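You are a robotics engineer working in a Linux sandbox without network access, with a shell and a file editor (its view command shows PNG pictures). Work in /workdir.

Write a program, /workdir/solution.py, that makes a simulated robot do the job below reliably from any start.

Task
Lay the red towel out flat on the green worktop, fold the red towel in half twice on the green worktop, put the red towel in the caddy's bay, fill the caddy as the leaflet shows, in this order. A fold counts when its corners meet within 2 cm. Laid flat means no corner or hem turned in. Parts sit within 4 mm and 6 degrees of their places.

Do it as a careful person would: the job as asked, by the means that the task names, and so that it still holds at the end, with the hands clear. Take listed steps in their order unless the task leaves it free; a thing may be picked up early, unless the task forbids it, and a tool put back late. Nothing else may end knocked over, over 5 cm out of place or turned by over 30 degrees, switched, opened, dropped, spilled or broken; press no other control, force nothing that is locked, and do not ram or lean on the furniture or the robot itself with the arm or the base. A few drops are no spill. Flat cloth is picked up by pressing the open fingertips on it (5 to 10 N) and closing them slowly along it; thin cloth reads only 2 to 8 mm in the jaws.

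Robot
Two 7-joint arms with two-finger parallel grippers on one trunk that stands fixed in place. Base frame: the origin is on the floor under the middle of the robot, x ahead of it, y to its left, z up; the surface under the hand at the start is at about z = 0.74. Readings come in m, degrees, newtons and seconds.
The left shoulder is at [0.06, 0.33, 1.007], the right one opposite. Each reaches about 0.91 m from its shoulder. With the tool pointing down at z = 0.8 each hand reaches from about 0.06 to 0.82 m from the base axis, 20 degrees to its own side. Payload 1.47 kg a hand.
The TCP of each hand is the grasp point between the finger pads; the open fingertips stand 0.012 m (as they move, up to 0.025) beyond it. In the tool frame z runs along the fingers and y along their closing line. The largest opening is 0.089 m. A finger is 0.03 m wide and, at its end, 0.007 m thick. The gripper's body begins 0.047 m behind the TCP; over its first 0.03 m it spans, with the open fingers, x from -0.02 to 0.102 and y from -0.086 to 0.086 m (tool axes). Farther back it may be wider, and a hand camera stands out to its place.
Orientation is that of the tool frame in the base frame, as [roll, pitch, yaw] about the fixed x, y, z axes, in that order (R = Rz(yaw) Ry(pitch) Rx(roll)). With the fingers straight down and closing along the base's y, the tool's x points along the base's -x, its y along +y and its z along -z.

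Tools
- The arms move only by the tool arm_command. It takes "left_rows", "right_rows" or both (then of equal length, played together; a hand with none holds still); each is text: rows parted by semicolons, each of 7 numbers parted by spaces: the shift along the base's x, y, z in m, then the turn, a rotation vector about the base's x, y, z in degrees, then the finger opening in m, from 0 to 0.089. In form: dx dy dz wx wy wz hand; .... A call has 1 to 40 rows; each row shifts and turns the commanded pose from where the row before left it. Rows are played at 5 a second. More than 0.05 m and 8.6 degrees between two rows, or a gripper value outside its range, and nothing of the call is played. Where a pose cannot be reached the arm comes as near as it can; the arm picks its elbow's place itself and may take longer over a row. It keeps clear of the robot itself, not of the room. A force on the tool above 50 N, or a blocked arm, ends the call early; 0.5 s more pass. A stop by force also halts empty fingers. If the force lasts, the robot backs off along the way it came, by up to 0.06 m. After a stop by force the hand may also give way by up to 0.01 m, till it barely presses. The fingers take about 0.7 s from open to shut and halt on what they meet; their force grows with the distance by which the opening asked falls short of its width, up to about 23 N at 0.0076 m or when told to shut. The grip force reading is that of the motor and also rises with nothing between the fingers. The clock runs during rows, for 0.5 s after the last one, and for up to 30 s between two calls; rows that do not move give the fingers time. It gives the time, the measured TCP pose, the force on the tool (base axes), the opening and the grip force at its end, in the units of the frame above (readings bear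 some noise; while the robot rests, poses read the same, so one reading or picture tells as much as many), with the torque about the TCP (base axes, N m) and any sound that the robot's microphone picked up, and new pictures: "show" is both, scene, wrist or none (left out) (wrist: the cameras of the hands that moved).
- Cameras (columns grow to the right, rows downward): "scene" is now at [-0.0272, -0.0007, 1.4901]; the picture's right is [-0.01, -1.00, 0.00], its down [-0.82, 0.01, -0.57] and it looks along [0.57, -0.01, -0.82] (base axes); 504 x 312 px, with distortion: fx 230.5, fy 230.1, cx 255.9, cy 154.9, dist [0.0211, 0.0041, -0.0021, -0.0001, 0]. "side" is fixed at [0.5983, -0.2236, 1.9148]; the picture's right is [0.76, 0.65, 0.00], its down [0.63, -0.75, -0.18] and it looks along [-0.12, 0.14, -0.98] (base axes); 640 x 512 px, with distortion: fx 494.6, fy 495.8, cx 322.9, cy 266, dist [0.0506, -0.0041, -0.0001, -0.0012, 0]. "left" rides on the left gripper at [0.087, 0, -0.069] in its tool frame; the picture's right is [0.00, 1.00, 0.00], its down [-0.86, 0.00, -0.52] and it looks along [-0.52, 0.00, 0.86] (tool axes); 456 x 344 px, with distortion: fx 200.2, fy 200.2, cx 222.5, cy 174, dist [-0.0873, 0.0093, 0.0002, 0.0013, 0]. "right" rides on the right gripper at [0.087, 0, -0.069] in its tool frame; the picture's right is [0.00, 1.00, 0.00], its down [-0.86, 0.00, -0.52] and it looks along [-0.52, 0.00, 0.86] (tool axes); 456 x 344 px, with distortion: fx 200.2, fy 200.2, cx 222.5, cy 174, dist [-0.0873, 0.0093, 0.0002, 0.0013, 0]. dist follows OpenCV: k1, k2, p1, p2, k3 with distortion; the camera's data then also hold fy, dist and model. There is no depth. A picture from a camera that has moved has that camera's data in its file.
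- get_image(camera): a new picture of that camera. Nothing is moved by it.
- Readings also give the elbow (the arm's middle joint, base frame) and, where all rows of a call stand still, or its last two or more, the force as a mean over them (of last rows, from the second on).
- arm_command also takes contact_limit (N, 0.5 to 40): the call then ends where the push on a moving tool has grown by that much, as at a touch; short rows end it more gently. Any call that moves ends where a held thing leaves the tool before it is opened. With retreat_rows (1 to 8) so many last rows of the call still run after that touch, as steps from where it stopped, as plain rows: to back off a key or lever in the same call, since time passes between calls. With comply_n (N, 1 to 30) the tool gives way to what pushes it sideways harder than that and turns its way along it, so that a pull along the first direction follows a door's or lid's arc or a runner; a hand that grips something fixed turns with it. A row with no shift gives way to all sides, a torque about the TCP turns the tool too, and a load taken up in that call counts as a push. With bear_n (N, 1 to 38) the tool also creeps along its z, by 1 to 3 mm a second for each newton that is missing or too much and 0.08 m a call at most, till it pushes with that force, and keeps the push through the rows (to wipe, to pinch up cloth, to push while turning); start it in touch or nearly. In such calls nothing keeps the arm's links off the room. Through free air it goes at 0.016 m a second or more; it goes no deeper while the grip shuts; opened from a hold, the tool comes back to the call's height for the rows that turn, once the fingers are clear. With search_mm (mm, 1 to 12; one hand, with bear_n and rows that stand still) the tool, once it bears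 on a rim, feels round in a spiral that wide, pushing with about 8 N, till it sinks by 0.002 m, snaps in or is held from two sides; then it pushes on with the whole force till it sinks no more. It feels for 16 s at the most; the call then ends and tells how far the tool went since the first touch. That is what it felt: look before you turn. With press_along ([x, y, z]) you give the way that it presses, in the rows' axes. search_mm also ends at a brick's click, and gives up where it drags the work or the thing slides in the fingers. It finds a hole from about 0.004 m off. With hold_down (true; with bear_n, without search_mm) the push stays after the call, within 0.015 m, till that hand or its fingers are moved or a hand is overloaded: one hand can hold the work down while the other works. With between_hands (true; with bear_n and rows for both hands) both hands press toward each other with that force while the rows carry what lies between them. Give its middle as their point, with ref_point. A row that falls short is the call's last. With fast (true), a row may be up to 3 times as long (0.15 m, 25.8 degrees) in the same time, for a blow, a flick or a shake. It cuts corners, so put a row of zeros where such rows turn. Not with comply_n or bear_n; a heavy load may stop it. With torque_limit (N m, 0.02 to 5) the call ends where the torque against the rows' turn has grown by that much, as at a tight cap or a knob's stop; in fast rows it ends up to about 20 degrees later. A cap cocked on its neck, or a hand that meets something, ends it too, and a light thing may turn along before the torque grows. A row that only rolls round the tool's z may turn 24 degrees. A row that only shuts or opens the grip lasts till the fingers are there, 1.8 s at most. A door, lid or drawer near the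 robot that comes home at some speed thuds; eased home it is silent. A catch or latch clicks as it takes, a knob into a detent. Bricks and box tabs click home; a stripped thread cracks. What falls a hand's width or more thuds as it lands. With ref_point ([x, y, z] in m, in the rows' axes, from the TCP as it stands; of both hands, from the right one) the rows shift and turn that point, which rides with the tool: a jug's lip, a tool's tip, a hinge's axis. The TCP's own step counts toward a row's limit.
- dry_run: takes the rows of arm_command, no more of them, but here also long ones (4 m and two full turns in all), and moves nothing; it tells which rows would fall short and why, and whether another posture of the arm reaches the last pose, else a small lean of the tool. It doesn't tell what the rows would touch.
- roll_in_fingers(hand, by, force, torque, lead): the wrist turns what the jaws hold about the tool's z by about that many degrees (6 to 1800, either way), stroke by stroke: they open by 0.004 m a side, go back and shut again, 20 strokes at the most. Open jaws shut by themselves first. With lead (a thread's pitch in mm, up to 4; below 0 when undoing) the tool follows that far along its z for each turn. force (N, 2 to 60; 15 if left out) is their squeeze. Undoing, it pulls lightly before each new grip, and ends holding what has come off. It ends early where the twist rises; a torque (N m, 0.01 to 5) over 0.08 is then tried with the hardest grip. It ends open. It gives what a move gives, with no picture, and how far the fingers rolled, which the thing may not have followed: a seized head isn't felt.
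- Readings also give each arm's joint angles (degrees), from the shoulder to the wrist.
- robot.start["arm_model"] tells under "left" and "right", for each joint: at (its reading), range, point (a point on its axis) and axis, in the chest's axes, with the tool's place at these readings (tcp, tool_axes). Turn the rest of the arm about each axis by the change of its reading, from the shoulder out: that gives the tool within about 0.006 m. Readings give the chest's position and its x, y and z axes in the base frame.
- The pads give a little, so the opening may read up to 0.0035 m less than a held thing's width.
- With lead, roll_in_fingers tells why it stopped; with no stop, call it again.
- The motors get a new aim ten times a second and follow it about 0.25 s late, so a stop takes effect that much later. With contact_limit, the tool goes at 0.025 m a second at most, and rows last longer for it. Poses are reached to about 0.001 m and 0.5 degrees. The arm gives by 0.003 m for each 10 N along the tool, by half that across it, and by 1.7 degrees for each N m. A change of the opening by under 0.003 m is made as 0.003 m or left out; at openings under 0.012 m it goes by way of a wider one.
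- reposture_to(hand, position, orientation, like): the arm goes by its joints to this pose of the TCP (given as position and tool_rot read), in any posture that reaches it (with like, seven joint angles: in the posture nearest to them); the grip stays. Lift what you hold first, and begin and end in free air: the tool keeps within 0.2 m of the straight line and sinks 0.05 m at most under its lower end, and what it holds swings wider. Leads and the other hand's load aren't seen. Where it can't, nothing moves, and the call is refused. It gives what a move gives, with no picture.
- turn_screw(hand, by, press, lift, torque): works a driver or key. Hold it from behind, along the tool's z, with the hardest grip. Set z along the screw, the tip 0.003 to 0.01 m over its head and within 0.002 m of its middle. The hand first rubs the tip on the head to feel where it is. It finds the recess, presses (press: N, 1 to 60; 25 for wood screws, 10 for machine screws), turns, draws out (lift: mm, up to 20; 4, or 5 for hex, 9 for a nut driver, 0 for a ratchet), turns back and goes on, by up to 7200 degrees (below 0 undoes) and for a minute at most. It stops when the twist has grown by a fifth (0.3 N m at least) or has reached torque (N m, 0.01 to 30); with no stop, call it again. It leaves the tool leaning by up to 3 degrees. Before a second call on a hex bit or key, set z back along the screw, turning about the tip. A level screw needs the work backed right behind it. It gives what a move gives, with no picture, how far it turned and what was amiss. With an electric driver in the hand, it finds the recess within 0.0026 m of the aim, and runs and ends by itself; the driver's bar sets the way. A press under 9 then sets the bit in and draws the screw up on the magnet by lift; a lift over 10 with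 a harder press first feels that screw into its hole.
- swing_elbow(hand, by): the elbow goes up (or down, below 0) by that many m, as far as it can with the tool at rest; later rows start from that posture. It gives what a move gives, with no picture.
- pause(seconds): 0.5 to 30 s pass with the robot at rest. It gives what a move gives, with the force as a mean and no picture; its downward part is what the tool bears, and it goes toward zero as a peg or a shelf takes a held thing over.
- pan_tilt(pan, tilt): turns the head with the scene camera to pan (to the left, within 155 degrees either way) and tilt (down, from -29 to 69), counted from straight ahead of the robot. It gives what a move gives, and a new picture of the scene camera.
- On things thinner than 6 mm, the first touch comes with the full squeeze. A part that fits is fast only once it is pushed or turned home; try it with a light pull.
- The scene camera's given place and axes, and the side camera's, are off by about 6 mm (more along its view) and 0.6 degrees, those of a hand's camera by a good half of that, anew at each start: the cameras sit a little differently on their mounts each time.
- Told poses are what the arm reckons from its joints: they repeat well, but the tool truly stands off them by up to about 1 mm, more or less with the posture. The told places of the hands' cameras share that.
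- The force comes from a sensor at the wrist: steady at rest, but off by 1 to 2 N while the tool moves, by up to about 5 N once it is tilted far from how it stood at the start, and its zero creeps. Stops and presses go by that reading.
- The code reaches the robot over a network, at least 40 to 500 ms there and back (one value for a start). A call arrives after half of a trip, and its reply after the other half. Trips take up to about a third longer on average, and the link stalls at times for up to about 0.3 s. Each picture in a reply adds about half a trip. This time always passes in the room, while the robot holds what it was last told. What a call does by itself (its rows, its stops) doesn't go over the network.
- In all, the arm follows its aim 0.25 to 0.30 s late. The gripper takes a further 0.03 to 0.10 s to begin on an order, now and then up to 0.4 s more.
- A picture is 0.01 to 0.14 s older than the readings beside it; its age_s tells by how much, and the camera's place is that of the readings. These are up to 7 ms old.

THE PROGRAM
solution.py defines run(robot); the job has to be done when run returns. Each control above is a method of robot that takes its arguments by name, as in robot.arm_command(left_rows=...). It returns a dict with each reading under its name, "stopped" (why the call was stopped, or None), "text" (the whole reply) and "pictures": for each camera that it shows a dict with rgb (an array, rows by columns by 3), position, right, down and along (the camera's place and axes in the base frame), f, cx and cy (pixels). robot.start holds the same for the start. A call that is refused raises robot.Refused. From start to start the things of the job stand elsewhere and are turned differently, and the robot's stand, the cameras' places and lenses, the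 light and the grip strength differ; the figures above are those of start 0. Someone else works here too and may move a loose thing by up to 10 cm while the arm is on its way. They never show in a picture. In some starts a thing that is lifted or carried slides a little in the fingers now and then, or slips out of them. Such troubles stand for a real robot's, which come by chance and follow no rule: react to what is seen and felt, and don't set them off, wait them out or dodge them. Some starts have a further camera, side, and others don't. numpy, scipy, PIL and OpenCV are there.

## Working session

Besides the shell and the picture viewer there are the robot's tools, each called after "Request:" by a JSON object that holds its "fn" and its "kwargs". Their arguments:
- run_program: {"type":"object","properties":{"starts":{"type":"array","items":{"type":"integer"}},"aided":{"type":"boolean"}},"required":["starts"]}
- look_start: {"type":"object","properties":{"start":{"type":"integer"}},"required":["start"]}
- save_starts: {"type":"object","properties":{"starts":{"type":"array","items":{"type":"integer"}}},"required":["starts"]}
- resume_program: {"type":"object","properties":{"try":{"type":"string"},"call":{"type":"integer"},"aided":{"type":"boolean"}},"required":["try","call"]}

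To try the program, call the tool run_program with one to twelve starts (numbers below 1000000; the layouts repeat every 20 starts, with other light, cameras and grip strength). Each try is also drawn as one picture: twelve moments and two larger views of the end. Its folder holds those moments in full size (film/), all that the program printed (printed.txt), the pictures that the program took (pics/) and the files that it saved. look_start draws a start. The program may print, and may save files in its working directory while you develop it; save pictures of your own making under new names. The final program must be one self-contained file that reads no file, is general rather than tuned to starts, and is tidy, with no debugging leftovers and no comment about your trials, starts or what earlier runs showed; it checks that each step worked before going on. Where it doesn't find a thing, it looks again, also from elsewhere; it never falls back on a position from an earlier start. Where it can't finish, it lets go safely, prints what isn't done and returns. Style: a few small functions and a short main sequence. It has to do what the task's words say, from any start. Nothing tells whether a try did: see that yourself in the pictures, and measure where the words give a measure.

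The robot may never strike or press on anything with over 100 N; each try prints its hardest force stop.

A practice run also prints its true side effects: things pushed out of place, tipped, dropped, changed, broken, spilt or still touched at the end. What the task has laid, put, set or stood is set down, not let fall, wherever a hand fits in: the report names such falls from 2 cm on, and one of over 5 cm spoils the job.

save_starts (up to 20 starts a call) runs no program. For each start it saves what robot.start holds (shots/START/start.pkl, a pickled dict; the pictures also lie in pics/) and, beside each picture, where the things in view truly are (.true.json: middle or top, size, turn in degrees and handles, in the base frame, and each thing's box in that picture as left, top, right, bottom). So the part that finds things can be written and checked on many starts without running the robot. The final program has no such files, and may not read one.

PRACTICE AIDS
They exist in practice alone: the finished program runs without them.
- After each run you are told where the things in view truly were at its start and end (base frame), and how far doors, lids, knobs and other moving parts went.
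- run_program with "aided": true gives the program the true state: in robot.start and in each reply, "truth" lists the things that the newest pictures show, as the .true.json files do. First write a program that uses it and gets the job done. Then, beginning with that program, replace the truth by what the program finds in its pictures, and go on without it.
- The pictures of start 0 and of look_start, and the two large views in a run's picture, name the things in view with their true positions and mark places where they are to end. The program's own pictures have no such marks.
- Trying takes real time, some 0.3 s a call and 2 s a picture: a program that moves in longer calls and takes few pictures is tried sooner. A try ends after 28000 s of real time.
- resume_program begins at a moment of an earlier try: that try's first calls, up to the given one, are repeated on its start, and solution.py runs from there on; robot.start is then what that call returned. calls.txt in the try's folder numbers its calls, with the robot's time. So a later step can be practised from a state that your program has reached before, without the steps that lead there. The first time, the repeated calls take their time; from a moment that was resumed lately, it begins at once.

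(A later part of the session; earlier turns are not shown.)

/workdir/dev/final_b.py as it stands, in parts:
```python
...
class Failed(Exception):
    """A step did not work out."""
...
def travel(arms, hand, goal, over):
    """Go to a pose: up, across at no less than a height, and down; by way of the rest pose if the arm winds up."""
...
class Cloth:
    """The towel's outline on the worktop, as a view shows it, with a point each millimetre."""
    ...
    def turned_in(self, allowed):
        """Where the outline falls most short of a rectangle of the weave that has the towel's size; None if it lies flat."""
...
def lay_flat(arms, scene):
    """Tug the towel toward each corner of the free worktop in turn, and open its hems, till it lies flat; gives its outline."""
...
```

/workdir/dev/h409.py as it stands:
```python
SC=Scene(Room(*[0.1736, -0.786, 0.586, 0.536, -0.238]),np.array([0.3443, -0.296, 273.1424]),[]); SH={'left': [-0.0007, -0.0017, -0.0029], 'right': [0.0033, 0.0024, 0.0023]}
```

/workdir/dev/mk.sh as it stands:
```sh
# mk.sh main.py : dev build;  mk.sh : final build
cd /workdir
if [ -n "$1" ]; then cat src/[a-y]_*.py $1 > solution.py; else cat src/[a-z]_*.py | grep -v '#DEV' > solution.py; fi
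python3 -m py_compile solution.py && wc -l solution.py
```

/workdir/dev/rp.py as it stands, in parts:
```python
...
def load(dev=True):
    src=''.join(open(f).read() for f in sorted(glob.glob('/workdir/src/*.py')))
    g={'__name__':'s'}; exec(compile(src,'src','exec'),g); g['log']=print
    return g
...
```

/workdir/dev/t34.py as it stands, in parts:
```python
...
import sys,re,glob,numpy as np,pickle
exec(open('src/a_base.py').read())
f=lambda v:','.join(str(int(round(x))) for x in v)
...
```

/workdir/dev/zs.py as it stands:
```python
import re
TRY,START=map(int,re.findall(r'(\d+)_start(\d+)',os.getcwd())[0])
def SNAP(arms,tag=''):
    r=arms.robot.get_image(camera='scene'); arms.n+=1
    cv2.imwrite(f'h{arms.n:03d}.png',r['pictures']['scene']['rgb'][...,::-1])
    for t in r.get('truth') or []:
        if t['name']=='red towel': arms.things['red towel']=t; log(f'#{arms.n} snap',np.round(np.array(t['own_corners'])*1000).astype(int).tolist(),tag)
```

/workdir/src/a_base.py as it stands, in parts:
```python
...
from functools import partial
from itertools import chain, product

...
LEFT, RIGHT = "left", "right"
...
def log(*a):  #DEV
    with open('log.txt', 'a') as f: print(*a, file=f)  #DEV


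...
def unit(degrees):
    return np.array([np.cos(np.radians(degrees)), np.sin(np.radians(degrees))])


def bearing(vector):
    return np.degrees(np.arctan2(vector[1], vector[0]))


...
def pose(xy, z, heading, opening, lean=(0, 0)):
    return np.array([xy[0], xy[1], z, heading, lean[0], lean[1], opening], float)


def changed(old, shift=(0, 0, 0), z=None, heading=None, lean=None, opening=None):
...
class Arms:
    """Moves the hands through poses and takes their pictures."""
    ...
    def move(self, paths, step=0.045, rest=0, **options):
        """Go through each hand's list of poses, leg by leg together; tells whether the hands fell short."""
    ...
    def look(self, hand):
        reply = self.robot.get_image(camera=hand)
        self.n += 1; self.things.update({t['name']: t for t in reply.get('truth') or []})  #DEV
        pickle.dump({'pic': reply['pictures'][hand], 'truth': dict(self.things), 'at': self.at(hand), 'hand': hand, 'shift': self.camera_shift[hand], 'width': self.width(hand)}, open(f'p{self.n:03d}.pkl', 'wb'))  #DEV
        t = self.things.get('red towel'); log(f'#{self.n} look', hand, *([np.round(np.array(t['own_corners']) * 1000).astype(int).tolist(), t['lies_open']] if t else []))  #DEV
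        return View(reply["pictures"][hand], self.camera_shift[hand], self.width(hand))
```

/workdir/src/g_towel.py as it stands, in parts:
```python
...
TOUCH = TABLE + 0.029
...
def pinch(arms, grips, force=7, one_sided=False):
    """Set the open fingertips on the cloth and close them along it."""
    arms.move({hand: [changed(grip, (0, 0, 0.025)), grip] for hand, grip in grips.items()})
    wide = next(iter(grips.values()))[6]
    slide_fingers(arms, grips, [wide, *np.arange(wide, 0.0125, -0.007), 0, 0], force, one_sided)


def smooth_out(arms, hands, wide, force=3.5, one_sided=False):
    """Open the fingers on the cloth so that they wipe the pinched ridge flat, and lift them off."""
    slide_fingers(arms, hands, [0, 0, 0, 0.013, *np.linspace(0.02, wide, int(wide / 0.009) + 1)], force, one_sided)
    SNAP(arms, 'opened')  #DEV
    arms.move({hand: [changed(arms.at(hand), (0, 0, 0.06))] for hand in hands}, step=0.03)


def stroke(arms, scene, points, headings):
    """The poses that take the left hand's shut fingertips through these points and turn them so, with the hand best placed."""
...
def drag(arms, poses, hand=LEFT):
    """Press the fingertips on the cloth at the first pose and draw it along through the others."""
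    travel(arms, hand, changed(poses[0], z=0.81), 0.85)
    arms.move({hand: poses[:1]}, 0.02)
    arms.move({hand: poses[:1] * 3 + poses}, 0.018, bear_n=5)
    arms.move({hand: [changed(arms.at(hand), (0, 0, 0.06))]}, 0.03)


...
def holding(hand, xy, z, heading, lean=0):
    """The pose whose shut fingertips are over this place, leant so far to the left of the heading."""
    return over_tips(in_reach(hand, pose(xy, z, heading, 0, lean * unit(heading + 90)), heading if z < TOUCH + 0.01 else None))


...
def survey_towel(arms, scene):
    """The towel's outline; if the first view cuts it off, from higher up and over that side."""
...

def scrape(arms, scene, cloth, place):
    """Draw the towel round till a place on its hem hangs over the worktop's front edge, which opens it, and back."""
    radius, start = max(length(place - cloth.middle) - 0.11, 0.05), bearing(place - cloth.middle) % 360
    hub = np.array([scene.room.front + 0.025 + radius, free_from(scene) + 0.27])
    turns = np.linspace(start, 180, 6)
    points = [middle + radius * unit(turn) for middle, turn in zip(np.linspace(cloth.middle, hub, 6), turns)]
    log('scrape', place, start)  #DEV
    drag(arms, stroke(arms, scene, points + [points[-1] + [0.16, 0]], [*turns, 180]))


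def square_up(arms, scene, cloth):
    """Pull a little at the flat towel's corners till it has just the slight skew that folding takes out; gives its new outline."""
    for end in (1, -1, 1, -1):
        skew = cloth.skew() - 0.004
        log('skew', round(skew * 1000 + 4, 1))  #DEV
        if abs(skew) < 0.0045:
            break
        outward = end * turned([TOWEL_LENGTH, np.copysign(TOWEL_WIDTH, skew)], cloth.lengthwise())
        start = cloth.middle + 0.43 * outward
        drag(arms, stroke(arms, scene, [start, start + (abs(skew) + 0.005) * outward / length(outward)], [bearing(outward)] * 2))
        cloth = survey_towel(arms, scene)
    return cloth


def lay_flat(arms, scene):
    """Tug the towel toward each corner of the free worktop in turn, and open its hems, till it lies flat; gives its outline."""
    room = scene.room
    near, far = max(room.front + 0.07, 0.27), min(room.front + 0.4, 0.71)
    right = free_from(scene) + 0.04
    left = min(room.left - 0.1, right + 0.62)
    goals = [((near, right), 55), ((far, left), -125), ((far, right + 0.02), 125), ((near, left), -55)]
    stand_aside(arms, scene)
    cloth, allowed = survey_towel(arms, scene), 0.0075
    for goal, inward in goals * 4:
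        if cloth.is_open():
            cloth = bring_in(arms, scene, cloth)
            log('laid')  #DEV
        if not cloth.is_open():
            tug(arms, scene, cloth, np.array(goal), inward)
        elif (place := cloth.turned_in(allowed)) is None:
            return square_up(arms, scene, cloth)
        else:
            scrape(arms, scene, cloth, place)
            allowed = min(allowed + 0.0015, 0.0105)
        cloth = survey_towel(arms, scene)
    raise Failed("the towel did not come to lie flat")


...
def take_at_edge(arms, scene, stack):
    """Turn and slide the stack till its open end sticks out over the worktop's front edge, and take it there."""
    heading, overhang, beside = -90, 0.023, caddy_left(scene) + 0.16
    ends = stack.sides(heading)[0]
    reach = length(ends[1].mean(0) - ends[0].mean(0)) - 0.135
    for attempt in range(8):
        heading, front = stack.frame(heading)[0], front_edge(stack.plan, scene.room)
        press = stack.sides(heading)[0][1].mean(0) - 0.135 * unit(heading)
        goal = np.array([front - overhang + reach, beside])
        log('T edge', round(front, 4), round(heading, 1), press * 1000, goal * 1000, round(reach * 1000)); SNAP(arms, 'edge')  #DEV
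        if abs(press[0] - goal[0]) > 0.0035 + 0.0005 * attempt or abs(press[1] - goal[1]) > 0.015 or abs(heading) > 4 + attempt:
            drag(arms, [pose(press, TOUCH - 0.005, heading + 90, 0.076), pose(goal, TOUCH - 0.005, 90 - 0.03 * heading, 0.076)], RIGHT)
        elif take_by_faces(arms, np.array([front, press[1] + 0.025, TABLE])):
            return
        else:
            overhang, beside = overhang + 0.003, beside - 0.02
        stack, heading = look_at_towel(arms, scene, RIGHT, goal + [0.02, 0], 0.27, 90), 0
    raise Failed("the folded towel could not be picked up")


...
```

View /workdir/view/a.png

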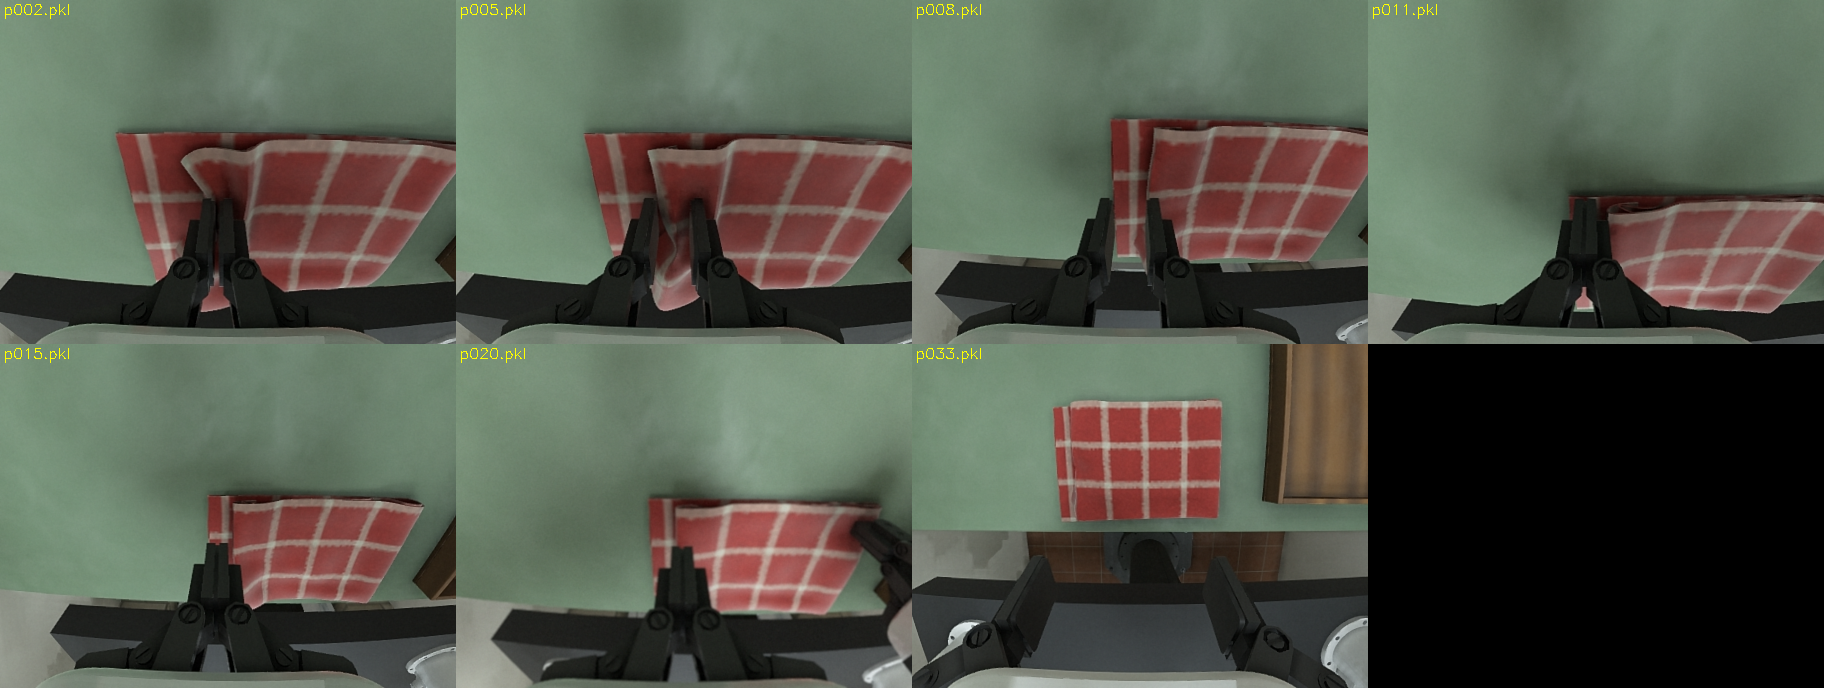

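```bash
cd /workdir; python3 - <<'E'
import pickle,glob,re,numpy as np
print(pickle.load(open('runs/077_start406/p002.pkl','rb'))['width'])
for d in sorted(glob.glob('runs/06[456]_*')+glob.glob('runs/07[35]_*')):
    L=open(d+'/log.txt').read().split('\n')
    i=[k for k,l in enumerate(L) if l.startswith('take1')]
    if not i: continue
    i=i[0]; C=lambda l:np.array(eval(re.search(r'\[\[.*\]\]',l)[0]))
    c1=C(L[i+1]); p=[l for l in L[i:i+8] if l.startswith('pinched')][0]
    lk=[l for l in L[i+2:i+12] if 'look right' in l]
    ld=[k for k in range(i,len(L)) if L[k].startswith('landing')]
    db=[l for l in L[:i] if l.endswith('doubled')][-1]; c0=C(db)
    if not ld: continue
    w=re.findall(r' w(0\.\d+)',L[ld[0]-2]); c2=C(L[ld[0]-1])
    print(d[5:],'dbl',(c0[1]-c0[0])[:2],round(np.linalg.norm(c0[0]-c0[3])),round(np.linalg.norm(c0[1]-c0[2])),'hang',c1[0],c1[1]-c1[0],p[8:],w,'land',(c2[0]-c2[3]),(c2[1]-c2[2]))
E
```

```text
0.0027
065_start173 dbl [2 0] 439 438 hang [487 -41 823] [8 1 1] [0.0024, 0.0028] ['0.0028'] land [ 11 -67  38] [  2 -47  29]
065_start174 dbl [-3 -4] 438 437 hang [393 335 743] [-3 -4 -2] [0.0025, 0.0027] ['0.0027'] land [ 11  32 -40] [ -7  38 -43]
065_start175 dbl [-5 -3] 435 437 hang [523 259 748] [-4 -3 -7] [0.0024, 0.0024] ['0.0024'] land [ 11  36 -22] [-12  56 -34]
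065_start176 dbl [-4 -2] 438 437 hang [469 267 743] [-3 -2 -2] [0.0023, 0.0023] ['0.0023'] land [  7  37 -32] [ -9  53 -37]
065_start177 dbl [-4 -2] 436 440 hang [472 293 743] [-4 -3 -2] [0.0025, 0.0025] ['0.0025'] land [ 18  32 -34] [ -2  33 -40]
065_start178 dbl [ 9 -4] 434 432 hang [396 229 748] [ 9 -4 -7] [0.0024, 0.0028] ['0.0028'] land [ -7  60 -23] [ -5  61 -34]
065_start179 dbl [3 2] 438 437 hang [421 -35 821] [21  2  4] [0.0024, 0.0033] ['0.0033'] land [  4 -37  39] [-14 -31  34]
065_start181 dbl [-3 -1] 436 439 hang [526 276 743] [-3 -1 -2] [0.0025, 0.0025] ['0.0025'] land [  3  55 -34] [ -9  61 -39]
065_start182 dbl [-2 -2] 437 438 hang [479 338 742] [-2 -2 -1] [0.0024, 0.0028] ['0.0028'] land [  6  35 -40] [ -3  36 -45]
065_start183 dbl [-4 -1] 435 438 hang [424 307 743] [-4 -1 -2] [0.0025, 0.0025] ['0.0025'] land [ 17  33 -33] [ -1  39 -38]
065_start184 dbl [-3 -4] 438 437 hang [392 345 743] [-3 -4 -2] [0.0025, 0.0032] ['0.0032'] land [  7  35 -35] [-14  53 -38]
065_start185 dbl [-4 -2] 437 437 hang [480 279 742] [-4 -2 -1] [0.0023, 0.0023] ['0.0023'] land [  8  33 -37] [ -1  31 -43]
066_start186 dbl [2 2] 437 437 hang [371 -43 822] [15  2  1] [0.0024, 0.0031] ['0.0031'] land [ 10 -46  43] [-15 -31  34]
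066_start187 dbl [-2 -2] 436 435 hang [393 385 742] [-2 -2 -1] [0.0024, 0.0027] ['0.0027'] land [  4  35 -34] [ -8  41 -42]
066_start188 dbl [ 1 -1] 437 438 hang [ 438 -121  823] [8 1 1] [0.0024, 0.0024] ['0.0024'] land [ 14 -50  35] [-12 -28  32]
066_start189 dbl [3 0] 437 438 hang [349 -87 825] [14  6 -2] [0.0024, 0.0024] ['0.0024'] land [  9 -75  35] [  3 -52  33]
066_start190 dbl [2 1] 438 437 hang [430  -2 822] [22  4  5] [0.0023, 0.0029] ['0.0029'] land [  7 -41  40] [ -9 -33  37]
066_start191 dbl [5 2] 438 436 hang [352   5 821] [7 2 0] [0.0023, 0.0023] ['0.0023'] land [  8 -67  34] [ -1 -43  26]
066_start192 dbl [3 1] 439 436 hang [391  42 823] [2 0 0] [0.0025, 0.0025] ['0.0025'] land [  6 -55  33] [ -1 -46  30]
066_start193 dbl [ 2 -1] 439 439 hang [473 -37 824] [3 4 0] [0.0024, 0.0028] ['0.0028'] land [  9 -48  30] [  1 -45  29]
066_start194 dbl [-5 -5] 437 437 hang [395 334 744] [-6 -5 -2] [0.0024, 0.0024] ['0.0024'] land [ -4  45 -36] [-19  57 -39]
066_start195 dbl [-6 -1] 434 438 hang [524 264 745] [-5 -3 -4] [0.0024, 0.0024] ['0.0024'] land [  9  35 -24] [-12  58 -34]
066_start196 dbl [-7 -1] 437 438 hang [477 288 744] [-7 -2 -3] [0.0023, 0.0023] ['0.0023'] land [ 16  30 -35] [-11  50 -37]
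066_start197 dbl [-5 -3] 437 437 hang [481 296 743] [-5 -3 -2] [0.0023, 0.0028] ['0.0028'] land [  7  34 -37] [ -1  30 -44]
073_start201 dbl [-5 -1] 437 439 hang [530 266 745] [-5 -1 -4] [0.0023, 0.0027] ['0.0027'] land [  7  41 -32] [ -3  39 -43]
073_start202 dbl [-3 -1] 436 438 hang [471 341 742] [-3 -2 -1] [0.0023, 0.0029] ['0.0029'] land [ 12  31 -37] [  3  35 -43]
073_start203 dbl [-3 -3] 436 438 hang [431 320 743] [-2 -2 -2] [0.0024, 0.0035] ['0.0035'] land [  5  34 -35] [ -9  43 -39]
073_start206 dbl [1 1] 437 437 hang [375 -37 827] [14  5 -1] [0.0024, 0.0028] ['0.0028'] land [ 13 -54  39] [  4 -50  32]
073_start208 dbl [ 3 -2] 436 438 hang [ 440 -123  823] [ 6 -1  2] [0.0023, 0.0027] ['0.0027'] land [ 13 -54  35] [  0 -46  37]
073_start210 dbl [2 1] 439 438 hang [436  -8 822] [7 4 2] [0.0023, 0.0023] ['0.0023'] land [  7 -42  43] [ -7 -32  36]
073_start211 dbl [-3 -3] 437 437 hang [394 351 742] [-3 -3 -1] [0.0024, 0.0024] ['0.0024'] land [  7  41 -27] [ -8  69 -33]
073_start212 dbl [ 3 -1] 438 438 hang [377  48 825] [9 2 1] [0.0023, 0.0023] ['0.0023'] land [ 16 -70  36] [  5 -49  33]
073_start213 dbl [ 3 -1] 437 439 hang [479 -43 823] [ 4 -1  4] [0.0024, 0.0024] ['0.0024'] land [ 15 -64  33] [  5 -49  36]
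073_start214 dbl [-7 -4] 437 437 hang [392 332 743] [-6 -4 -2] [0.0022, 0.003] ['0.003'] land [ -1  42 -36] [-13  50 -51]
073_start215 dbl [-4 -5] 437 435 hang [530 267 743] [-4 -4 -2] [0.0023, 0.0023] ['0.0023'] land [ 16  32 -34] [ 10  27 -39]
073_start218 dbl [-4 -2] 436 438 hang [423 227 744] [-4 -2 -3] [0.0024, 0.0028] ['0.0028'] land [  4  37 -33] [-12  61 -44]
075_start223 dbl [-3 -2] 436 440 hang [421 322 743] [-2 -2 -2] [0.0025, 0.0028] ['0.0028'] land [  1  36 -33] [-11  38 -41]
075_start224 dbl [-5 -5] 438 438 hang [392 350 742] [-5 -5 -1] [0.0025, 0.0025] ['0.0025'] land [ 18  32 -34] [-12  45 -39]
075_start226 dbl [5 1] 437 437 hang [380 -42 826] [13  5  0] [0.0022, 0.0022] ['0.0022'] land [ -3 -33  39] [-12 -32  34]
075_start227 dbl [-4 -2] 436 436 hang [392 385 743] [-4 -2 -2] [0.0024, 0.0029] ['0.0029'] land [ 10  35 -32] [ -2  37 -37]
075_start228 dbl [4 0] 437 437 hang [ 437 -128  826] [5 3 1] [0.0023, 0.0029] ['0.0029'] land [  1 -36  41] [ -4 -38  37]
075_start229 dbl [ 5 -1] 437 439 hang [343 -88 825] [18  2  1] [0.0025, 0.0028] ['0.0028'] land [  5 -77  35] [  1 -55  36]
075_start231 dbl [-6 -4] 437 437 hang [393 353 744] [-5 -4 -3] [0.0023, 0.0023] ['0.0023'] land [  0  40 -34] [-12  65 -44]
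075_start232 dbl [ 3 -1] 438 438 hang [383  39 821] [10  3  1] [0.0024, 0.0032] ['0.0035'] land [ 14 -58  33] [  5 -48  30]
075_start234 dbl [-6 -3] 436 436 hang [394 332 743] [-6 -4 -2] [0.0024, 0.0024] ['0.0024'] land [  5  39 -32] [ -4  36 -40]
075_start235 dbl [-8 -1] 434 437 hang [527 259 747] [-8 -1 -6] [0.0025, 0.0032] ['0.0032'] land [ 28  30 -29] [ -8  41 -39]
075_start238 dbl [-4 -2] 436 439 hang [424 226 744] [-5 -2 -3] [0.0022, 0.0025] ['0.0025'] land [ -4  48 -30] [-14  60 -39]
075_start239 dbl [3 2] 438 437 hang [428 -45 825] [21  6  0] [0.0024, 0.0024] ['0.0024'] land [  2 -38  43] [-12 -33  36]
```

```bash
cd /workdir; python3 - <<'E'
import cv2,glob,numpy as np
fs=sorted(glob.glob('runs/076_start406/film/*')); print(fs)
a=cv2.imread([f for f in fs][7]); print(a.shape)
h,w=a.shape[:2]
ims=[cv2.resize(a[int(h*.3):int(h*.8),int(w*.25):int(w*.65)],(900,688),interpolation=cv2.INTER_CUBIC)]
b=[cv2.imread(f'runs/076_start406/pics/{n}.png') for n in ('098_left','105_right')]
ims.append(np.vstack(b))
cv2.imwrite('view/a.png',np.hstack(ims))
E
```

```text
['runs/076_start406/film/00_0s.png', 'runs/076_start406/film/01_35s.png', 'runs/076_start406/film/02_59s.png', 'runs/076_start406/film/03_92s.png', 'runs/076_start406/film/04_118s.png', 'runs/076_start406/film/05_155s.png', 'runs/076_start406/film/06_196s.png', 'runs/076_start406/film/07_256s.png', 'runs/076_start406/film/08_319s.png', 'runs/076_start406/film/09_416s.png', 'runs/076_start406/film/10_518s.png', 'runs/076_start406/film/11_635s.png']
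(400, 640, 3)
```

View /workdir/view/a.png

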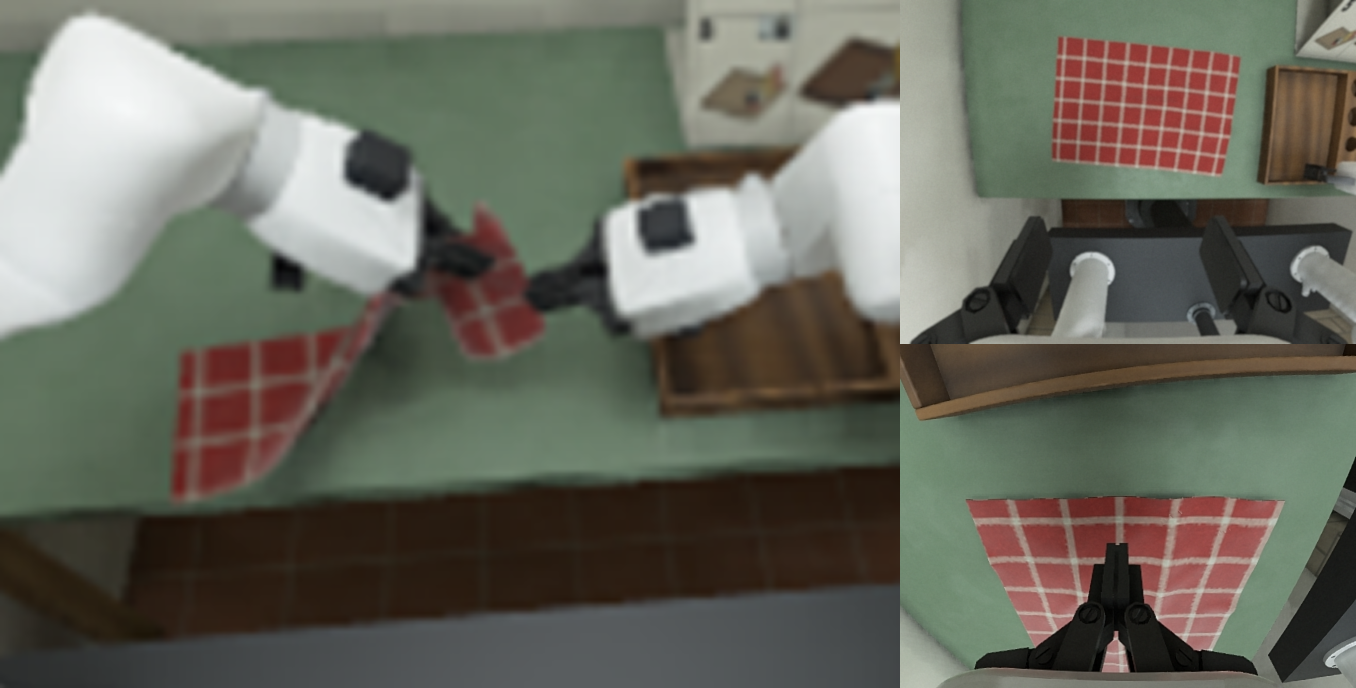

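```bash
cd /workdir; python3 - <<'E'
p='src/g_towel.py'; s=open(p).read()
s=s.replace('''def square_up(arms''','''def dangle(arms, scene, cloth, place):
    """Lift the towel near a place on its hem, so that the hem falls open, and lay it down with the hem trailing."""
    outward = bearing(place - cloth.middle)
    start = place - 0.1 * unit(outward)
    grip = changed(stroke(arms, scene, [start], [outward])[0], opening=0.06)
    log('dangle', place, grip)  #DEV
    travel(arms, LEFT, changed(grip, z=0.83), 0.86)
    pinch(arms, {LEFT: grip})
    path = [holding(LEFT, start + out * unit(outward), TOUCH + up, grip[3]) for out, up in ((0.07, 0.19), (0.07, 0.12), (-0.06, 0.005))]
    arms.move({LEFT: path[:1]}, 0.035, 3)
    SNAP(arms, 'dangling')  #DEV
    arms.move({LEFT: path[1:]}, 0.02)
    smooth_out(arms, [LEFT], 0.06)


def square_up(arms''')
s=s.replace('''    cloth, allowed = survey_towel(arms, scene), 0.0075
    for goal, inward in goals * 4:''','''    cloth, allowed, hem_openers = survey_towel(arms, scene), 0.0075, cycle((scrape, dangle))
    for goal, inward in goals * 6:''')
s=s.replace("            scrape(arms, scene, cloth, place)\n","            next(hem_openers)(arms, scene, cloth, place)\n")
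s=s.replace('''            drag(arms, [pose(press, TOUCH - 0.005, heading + 90, 0.076), pose(goal, TOUCH - 0.005, 90 - 0.03 * heading, 0.076)], RIGHT)''',
'''            settling = [pose(press, TOUCH - 0.005, heading + 90, 0.076)] * 6
            drag(arms, settling + [pose(goal, TOUCH - 0.005, 90 - 0.03 * heading, 0.076)], RIGHT)''')
open(p,'w').write(s)
p='src/a_base.py'; s=open(p).read()
s=s.replace("from itertools import chain, product","from itertools import chain, cycle, product"); open(p,'w').write(s)
E
cat > dev/r7m.py <<'E'
def run(robot):
    arms=Arms(robot); arms.camera_shift={k:np.array(v) for k,v in SH.items()}
    cloth=Cloth(arms.look(LEFT),SC)
    place=cloth.turned_in(0.0075)
    dangle(arms,SC,cloth,place)
    survey_towel(arms,SC)
E
cat dev/zs.py dev/h409.py dev/r7m.py > dev/r7.py; sh dev/mk.sh dev/r7.py; diff dev/g_towel_076.py src/g_towel.py | grep -c '^[<>]'
```

```text
1585 solution.py
24
```

Request:
{"fn": "resume_program", "kwargs": {"try": "076_start409", "call": 48, "aided": true}}

```text
start 409: the program ran to its end; ended at 161 s after 12 calls; force stops 0; side effects: none; picture: runs/078_start409/film.png
truly, at the start (base frame, m): red towel middle [0.417, 0.258, 0.759], its own corners [[0.351, 0.309, 0.741], [0.337, 0.15, 0.741], [0.509, 0.174, 0.741], [0.535, 0.375, 0.741]], 32% lying open; green worktop top [0.46, -0.1, 0.74], turned 90.0 degrees; caddy's bay top [0.346, -0.265, 0.746], turned -87.0 degrees; barbecue caddy middle [0.347, -0.299, 0.757], turned -87.0 degrees; ketchup bottle middle [0.308, -0.537, 0.818], turned 100.0 degrees; mustard bottle middle [0.375, -0.609, 0.818], turned 76.0 degrees; salt pot middle [0.482, -0.538, 0.781], turned 148.0 degrees; pepper pot middle [0.326, -0.692, 0.781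], turned 61.0 degrees
truly, at the end (base frame, m): red towel middle [0.347, 0.146, 0.75], its own corners [[0.342, 0.212, 0.742], [0.286, 0.065, 0.746], [0.522, 0.18, 0.741], [0.267, 0.31, 0.741]], 41% lying open; green worktop top [0.46, -0.1, 0.74], turned 90.0 degrees; caddy's bay top [0.346, -0.265, 0.746], turned -87.0 degrees; barbecue caddy middle [0.347, -0.299, 0.757], turned -87.0 degrees; ketchup bottle middle [0.308, -0.537, 0.818], turned 100.0 degrees; mustard bottle middle [0.375, -0.609, 0.818], turned 76.0 degrees; salt pot middle [0.482, -0.538, 0.781], turned 148.0 degrees; pepper pot middle [0.326, -0.692, 0.781], turned 61.0 degrees; leaflet middle [0.634, -0.44, 0.873], turned -90.0 degrees
```

```bash
cd /workdir; cut -c1-150 runs/078_start409/log.txt; python3 - <<'E'
import pickle,glob,cv2,numpy as np
ims=[]
for f in sorted(glob.glob('runs/078_start409/p*.pkl')+glob.glob('runs/078_start409/h*.png'),key=lambda f:f[-7:-4]):
    im=pickle.load(open(f,'rb'))['pic']['rgb'][30:230,130:360,::-1] if f.endswith('pkl') else cv2.imread(f)[60:260,80:310]
    im=cv2.resize(im,(690,600),interpolation=cv2.INTER_CUBIC); cv2.putText(im,f[-8:],(3,14),0,0.5,(0,255,255),1); ims.append(im)
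while len(ims)%2: ims.append(ims[0]*0)
cv2.imwrite('view/a.png',np.vstack([np.hstack(ims[i:i+2]) for i in range(0,len(ims),2)]))
E
```

```text
#1 look left [[255, 193, 741], [282, -48, 741], [582, 261, 741], [319, 400, 741]] 0.68
flat 82.9 [0.385 0.289]
dangle [0.249 0.076] [  0.327   0.139   0.774 -51.39    0.      0.      0.06 ]
#2 t=135.6 (5.3) L [0.327 0.138 0.83 ] [-51   0   0] F[0.4, -0.1, 0.0] w0.0596 j[ 20 -13  17 156   6  38 -20] 
#3 t=136.8 (1.2) L [0.327 0.138 0.774] [-52   0   0] F[0.7, -0.3, 0.2] w0.0596 j[ 18  -2  18 158   2  24 -17] 
#4 t=145.6 (8.8) L [0.328 0.137 0.766] [-51   1   0] F[1.1, -0.5, 5.3] w0.0032 j[ 18   0  18 158   0  21 -16] 
#5 t=148.1 (2.5) L [0.27  0.096 0.955] [-51   0   0] F[0.5, -0.4, 0.2] w0.0029 j[ 26 -32  19 146  11  65 -13] 
#6 snap [[266, 168, 898], [299, 71, 750], [521, 178, 741], [261, 307, 741]] dangling
#7 t=151.8 (3.7) L [0.375 0.175 0.774] [-51   0   0] F[0.0, -0.2, 1.1] w0.0029 j[ 14   1  12 154   0  25 -25] 
#8 t=154.9 (3.1) L [0.375 0.176 0.766] [-51   0   0] F[0.7, -0.2, 1.3] w0.0596 j[ 14   3  12 154  -1  23 -24] 
#9 snap [[342, 211, 742], [286, 65, 746], [522, 181, 741], [267, 310, 741]] opened
#10 t=156.6 (1.7) L [0.375 0.175 0.826] [-51   0   0] F[0.8, -0.4, 0.5] w0.0596 j[ 14  -8  12 152   3  36 -27] 
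#11 t=160.9 (4.3) L [0.349 0.194 1.145] [ 0 19  0] F[0.4, -0.7, 0.1] w0.0884 j[  4 -46  17 130   7  76  17] 
#12 look left [[342, 212, 742], [286, 65, 746], [522, 180, 741], [267, 310, 741]] 0.41
```

View /workdir/view/a.png

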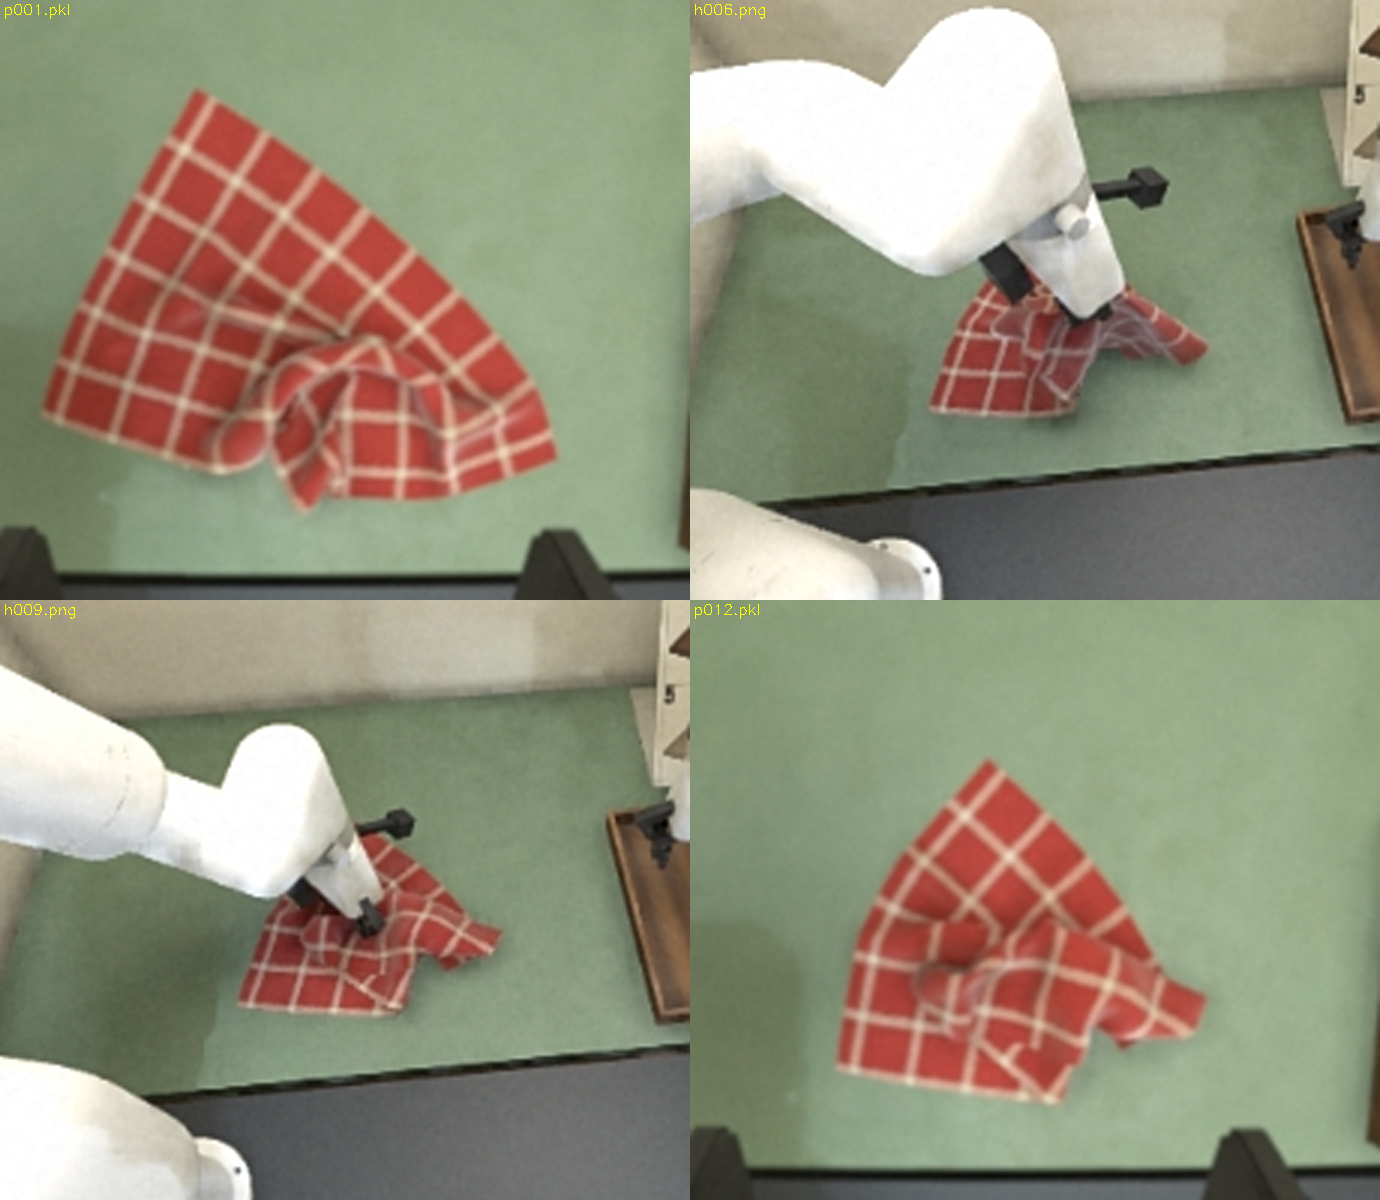

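```bash
cd /workdir; cat > dev/r7m.py <<'E'
scrape=dangle
square_up=lambda *a:None
_sv=survey_towel; _n=[0]
def survey_towel(arms,scene):
    _n[0]+=1
    if _n[0]>17: raise Failed('enough')
    return _sv(arms,scene)
def run(robot):
    arms=Arms(robot); arms.camera_shift={k:np.array(v) for k,v in SH.items()}
    try: lay_flat(arms,SC); print('flat')
    except Failed as f: print(f)
E
cat dev/zs.py dev/h409.py dev/r7m.py > dev/r7.py; sh dev/mk.sh dev/r7.py
```

```text
1590 solution.py
```

Request:
{"fn": "resume_program", "kwargs": {"try": "076_start409", "call": 48, "aided": true}}

```text
start 409: the program ran to its end; ended at 442 s after 128 calls; force stops 0; side effects: none; picture: runs/079_start409/film.png
truly, at the start (base frame, m): red towel middle [0.417, 0.258, 0.759], its own corners [[0.351, 0.309, 0.741], [0.337, 0.15, 0.741], [0.509, 0.174, 0.741], [0.535, 0.375, 0.741]], 32% lying open; green worktop top [0.46, -0.1, 0.74], turned 90.0 degrees; caddy's bay top [0.346, -0.265, 0.746], turned -87.0 degrees; barbecue caddy middle [0.347, -0.299, 0.757], turned -87.0 degrees; ketchup bottle middle [0.308, -0.537, 0.818], turned 100.0 degrees; mustard bottle middle [0.375, -0.609, 0.818], turned 76.0 degrees; salt pot middle [0.482, -0.538, 0.781], turned 148.0 degrees; pepper pot middle [0.326, -0.692, 0.781], turned 61.0 degrees
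truly, at the end (base frame, m): red towel middle [0.508, 0.161, 0.746], its own corners [[0.413, 0.086, 0.741], [0.571, -0.086, 0.751], [0.67, 0.333, 0.741], [0.376, 0.372, 0.741]], 70% lying open; green worktop top [0.46, -0.1, 0.74], turned 90.0 degrees; caddy's bay top [0.346, -0.265, 0.746], turned -87.0 degrees; barbecue caddy middle [0.347, -0.299, 0.757], turned -87.0 degrees; ketchup bottle middle [0.308, -0.537, 0.818], turned 100.0 degrees; mustard bottle middle [0.375, -0.609, 0.818], turned 76.0 degrees; salt pot middle [0.482, -0.538, 0.781], turned 148.0 degrees; pepper pot middle [0.326, -0.692, 0.781], turned 61.0 degrees; leaflet middle [0.634, -0.44, 0.873], turned -90.0 degrees
enough
```

```bash
cd /workdir; grep 'look\|flat\|dangl\|laid\|draw' runs/079_start409/log.txt | cut -c1-130; python3 - <<'E'
import pickle,glob,cv2,numpy as np
ims=[]
for f in sorted(glob.glob('runs/079_start409/p*.pkl')+glob.glob('runs/079_start409/h*.png'),key=lambda f:f[-7:-4]):
    im=pickle.load(open(f,'rb'))['pic']['rgb'][10:240,70:360,::-1] if f.endswith('pkl') else cv2.imread(f)[40:270,50:340]
    im=cv2.resize(im,(377,299),interpolation=cv2.INTER_CUBIC); cv2.putText(im,f[-8:],(3,14),0,0.5,(0,255,255),1); ims.append(im)
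while len(ims)%5: ims.append(ims[0]*0)
cv2.imwrite('view/a.png',np.vstack([np.hstack(ims[i:i+5]) for i in range(0,len(ims),5)]))
E
```

```text
#3 look left [[255, 193, 741], [282, -48, 741], [582, 261, 741], [319, 400, 741]] 0.68
draw 0.64 Tip(xy=array([ 0.287, -0.046]), inward=np.float64(63.52616936207143), angle=np.float64(90.51420897418029), blunt=np.floa
#9 look left [[243, 181, 741], [254, -98, 741], [576, 192, 741], [345, 380, 741]] 0.74
#11 look left [[243, 181, 741], [254, -98, 741], [576, 192, 741], [345, 380, 741]] 0.74
draw 0.16 Tip(xy=array([0.576, 0.192]), inward=np.float64(184.00826241719346), angle=np.float64(91.26675193425888), blunt=np.float
#20 look left [[312, 123, 741], [590, 75, 742], [591, 508, 741], [304, 473, 741]] 0.89
draw 0.17 Tip(xy=array([0.591, 0.076]), inward=np.float64(132.24627070756412), angle=np.float64(93.9744976405357), blunt=np.float6
#26 look left [[329, 47, 741], [586, -78, 741], [688, 347, 741], [401, 410, 741]] 0.96
#33 look left [[339, 75, 741], [629, 87, 742], [598, 522, 741], [303, 496, 741]] 0.98
#39 look left [[304, -60, 741], [598, -78, 742], [611, 357, 741], [317, 364, 741]] 0.98
laid
flat 13.8 [0.44  0.296]
dangle [ 0.318 -0.063] [  0.375   0.019   0.774 -35.365   0.      0.      0.06 ]
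#44 snap [[312, 0, 850], [337, -145, 741], [508, 213, 741], [216, 168, 741]] dangling
#50 look left [[324, 12, 749], [327, -133, 748], [505, 210, 741], [218, 166, 741]] 0.5
#52 look left [[324, 12, 749], [327, -133, 748], [505, 210, 741], [218, 166, 741]] 0.5
draw 2.18 Tip(xy=array([0.256, 0.002]), inward=np.float64(46.134342631881694), angle=np.float64(117.64375789715112), blunt=np.floa
#59 look left [[315, -58, 748], [351, -161, 741], [401, 200, 741], [161, 33, 730]] 0.5
#61 look left [[315, -58, 748], [351, -161, 741], [401, 200, 741], [161, 33, 730]] 0.5
draw 0.32 Tip(xy=array([0.403, 0.196]), inward=np.float64(-98.59470076585269), angle=np.float64(89.28393186804388), blunt=np.float
#67 look left [[431, 285, 748], [446, 148, 744], [587, 515, 741], [305, 423, 741]] 0.51
draw 2.28 Tip(xy=array([0.454, 0.153]), inward=np.float64(63.86421796965544), angle=np.float64(52.878901824955186), blunt=np.float
#73 look left [[466, 55, 747], [581, -90, 744], [601, 301, 741], [329, 190, 741]] 0.51
draw 0.21 Tip(xy=array([0.336, 0.189]), inward=np.float64(-23.63685144820223), angle=np.float64(92.44935049730184), blunt=np.float
#79 look left [[281, 324, 747], [275, 140, 751], [538, 439, 741], [252, 516, 741]] 0.54
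#82 look left [[281, 324, 747], [275, 140, 751], [538, 439, 741], [252, 516, 741]] 0.54
draw 3.02 Tip(xy=array([0.281, 0.15 ]), inward=np.float64(52.75293448668345), angle=np.float64(49.56170881456656), blunt=np.float6
#88 look left [[206, 118, 741], [248, -106, 749], [518, 231, 741], [267, 390, 741]] 0.66
#90 look left [[206, 118, 741], [248, -106, 749], [518, 231, 741], [267, 390, 741]] 0.66
draw 0.26 Tip(xy=array([0.518, 0.229]), inward=np.float64(191.33122428397346), angle=np.float64(90.67041741525429), blunt=np.float
#96 look left [[406, 231, 741], [568, 80, 748], [592, 509, 741], [300, 481, 741]] 0.66
draw 2.91 Tip(xy=array([0.573, 0.085]), inward=np.float64(99.88387355578661), angle=np.float64(48.969106111122045), blunt=np.float
#102 look left [[428, 92, 742], [573, -86, 746], [655, 337, 741], [360, 363, 741]] 0.67
draw 0.2 Tip(xy=array([0.367, 0.361]), inward=np.float64(-50.364268926911535), angle=np.float64(91.66287333420675), blunt=np.float
#109 look left [[315, 231, 741], [477, 57, 754], [544, 479, 741], [249, 503, 741]] 0.69
draw 2.59 Tip(xy=array([0.323, 0.23 ]), inward=np.float64(42.61904613812983), angle=np.float64(139.46228235909055), blunt=np.float
#116 look left [[245, -106, 742], [483, -112, 755], [375, 226, 741], [173, 137, 664]] 0.57
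#118 look left [[245, -106, 742], [483, -112, 755], [375, 226, 741], [173, 137, 664]] 0.57
draw 0.34 Tip(xy=array([0.376, 0.223]), inward=np.float64(-115.22227094267019), angle=np.float64(91.8318820881552), blunt=np.float
#124 look left [[394, 214, 741], [582, 84, 754], [591, 511, 741], [297, 478, 741]] 0.69
draw 2.66 Tip(xy=array([0.587, 0.091]), inward=np.float64(107.65705478939942), angle=np.float64(54.83343437750992), blunt=np.float
```

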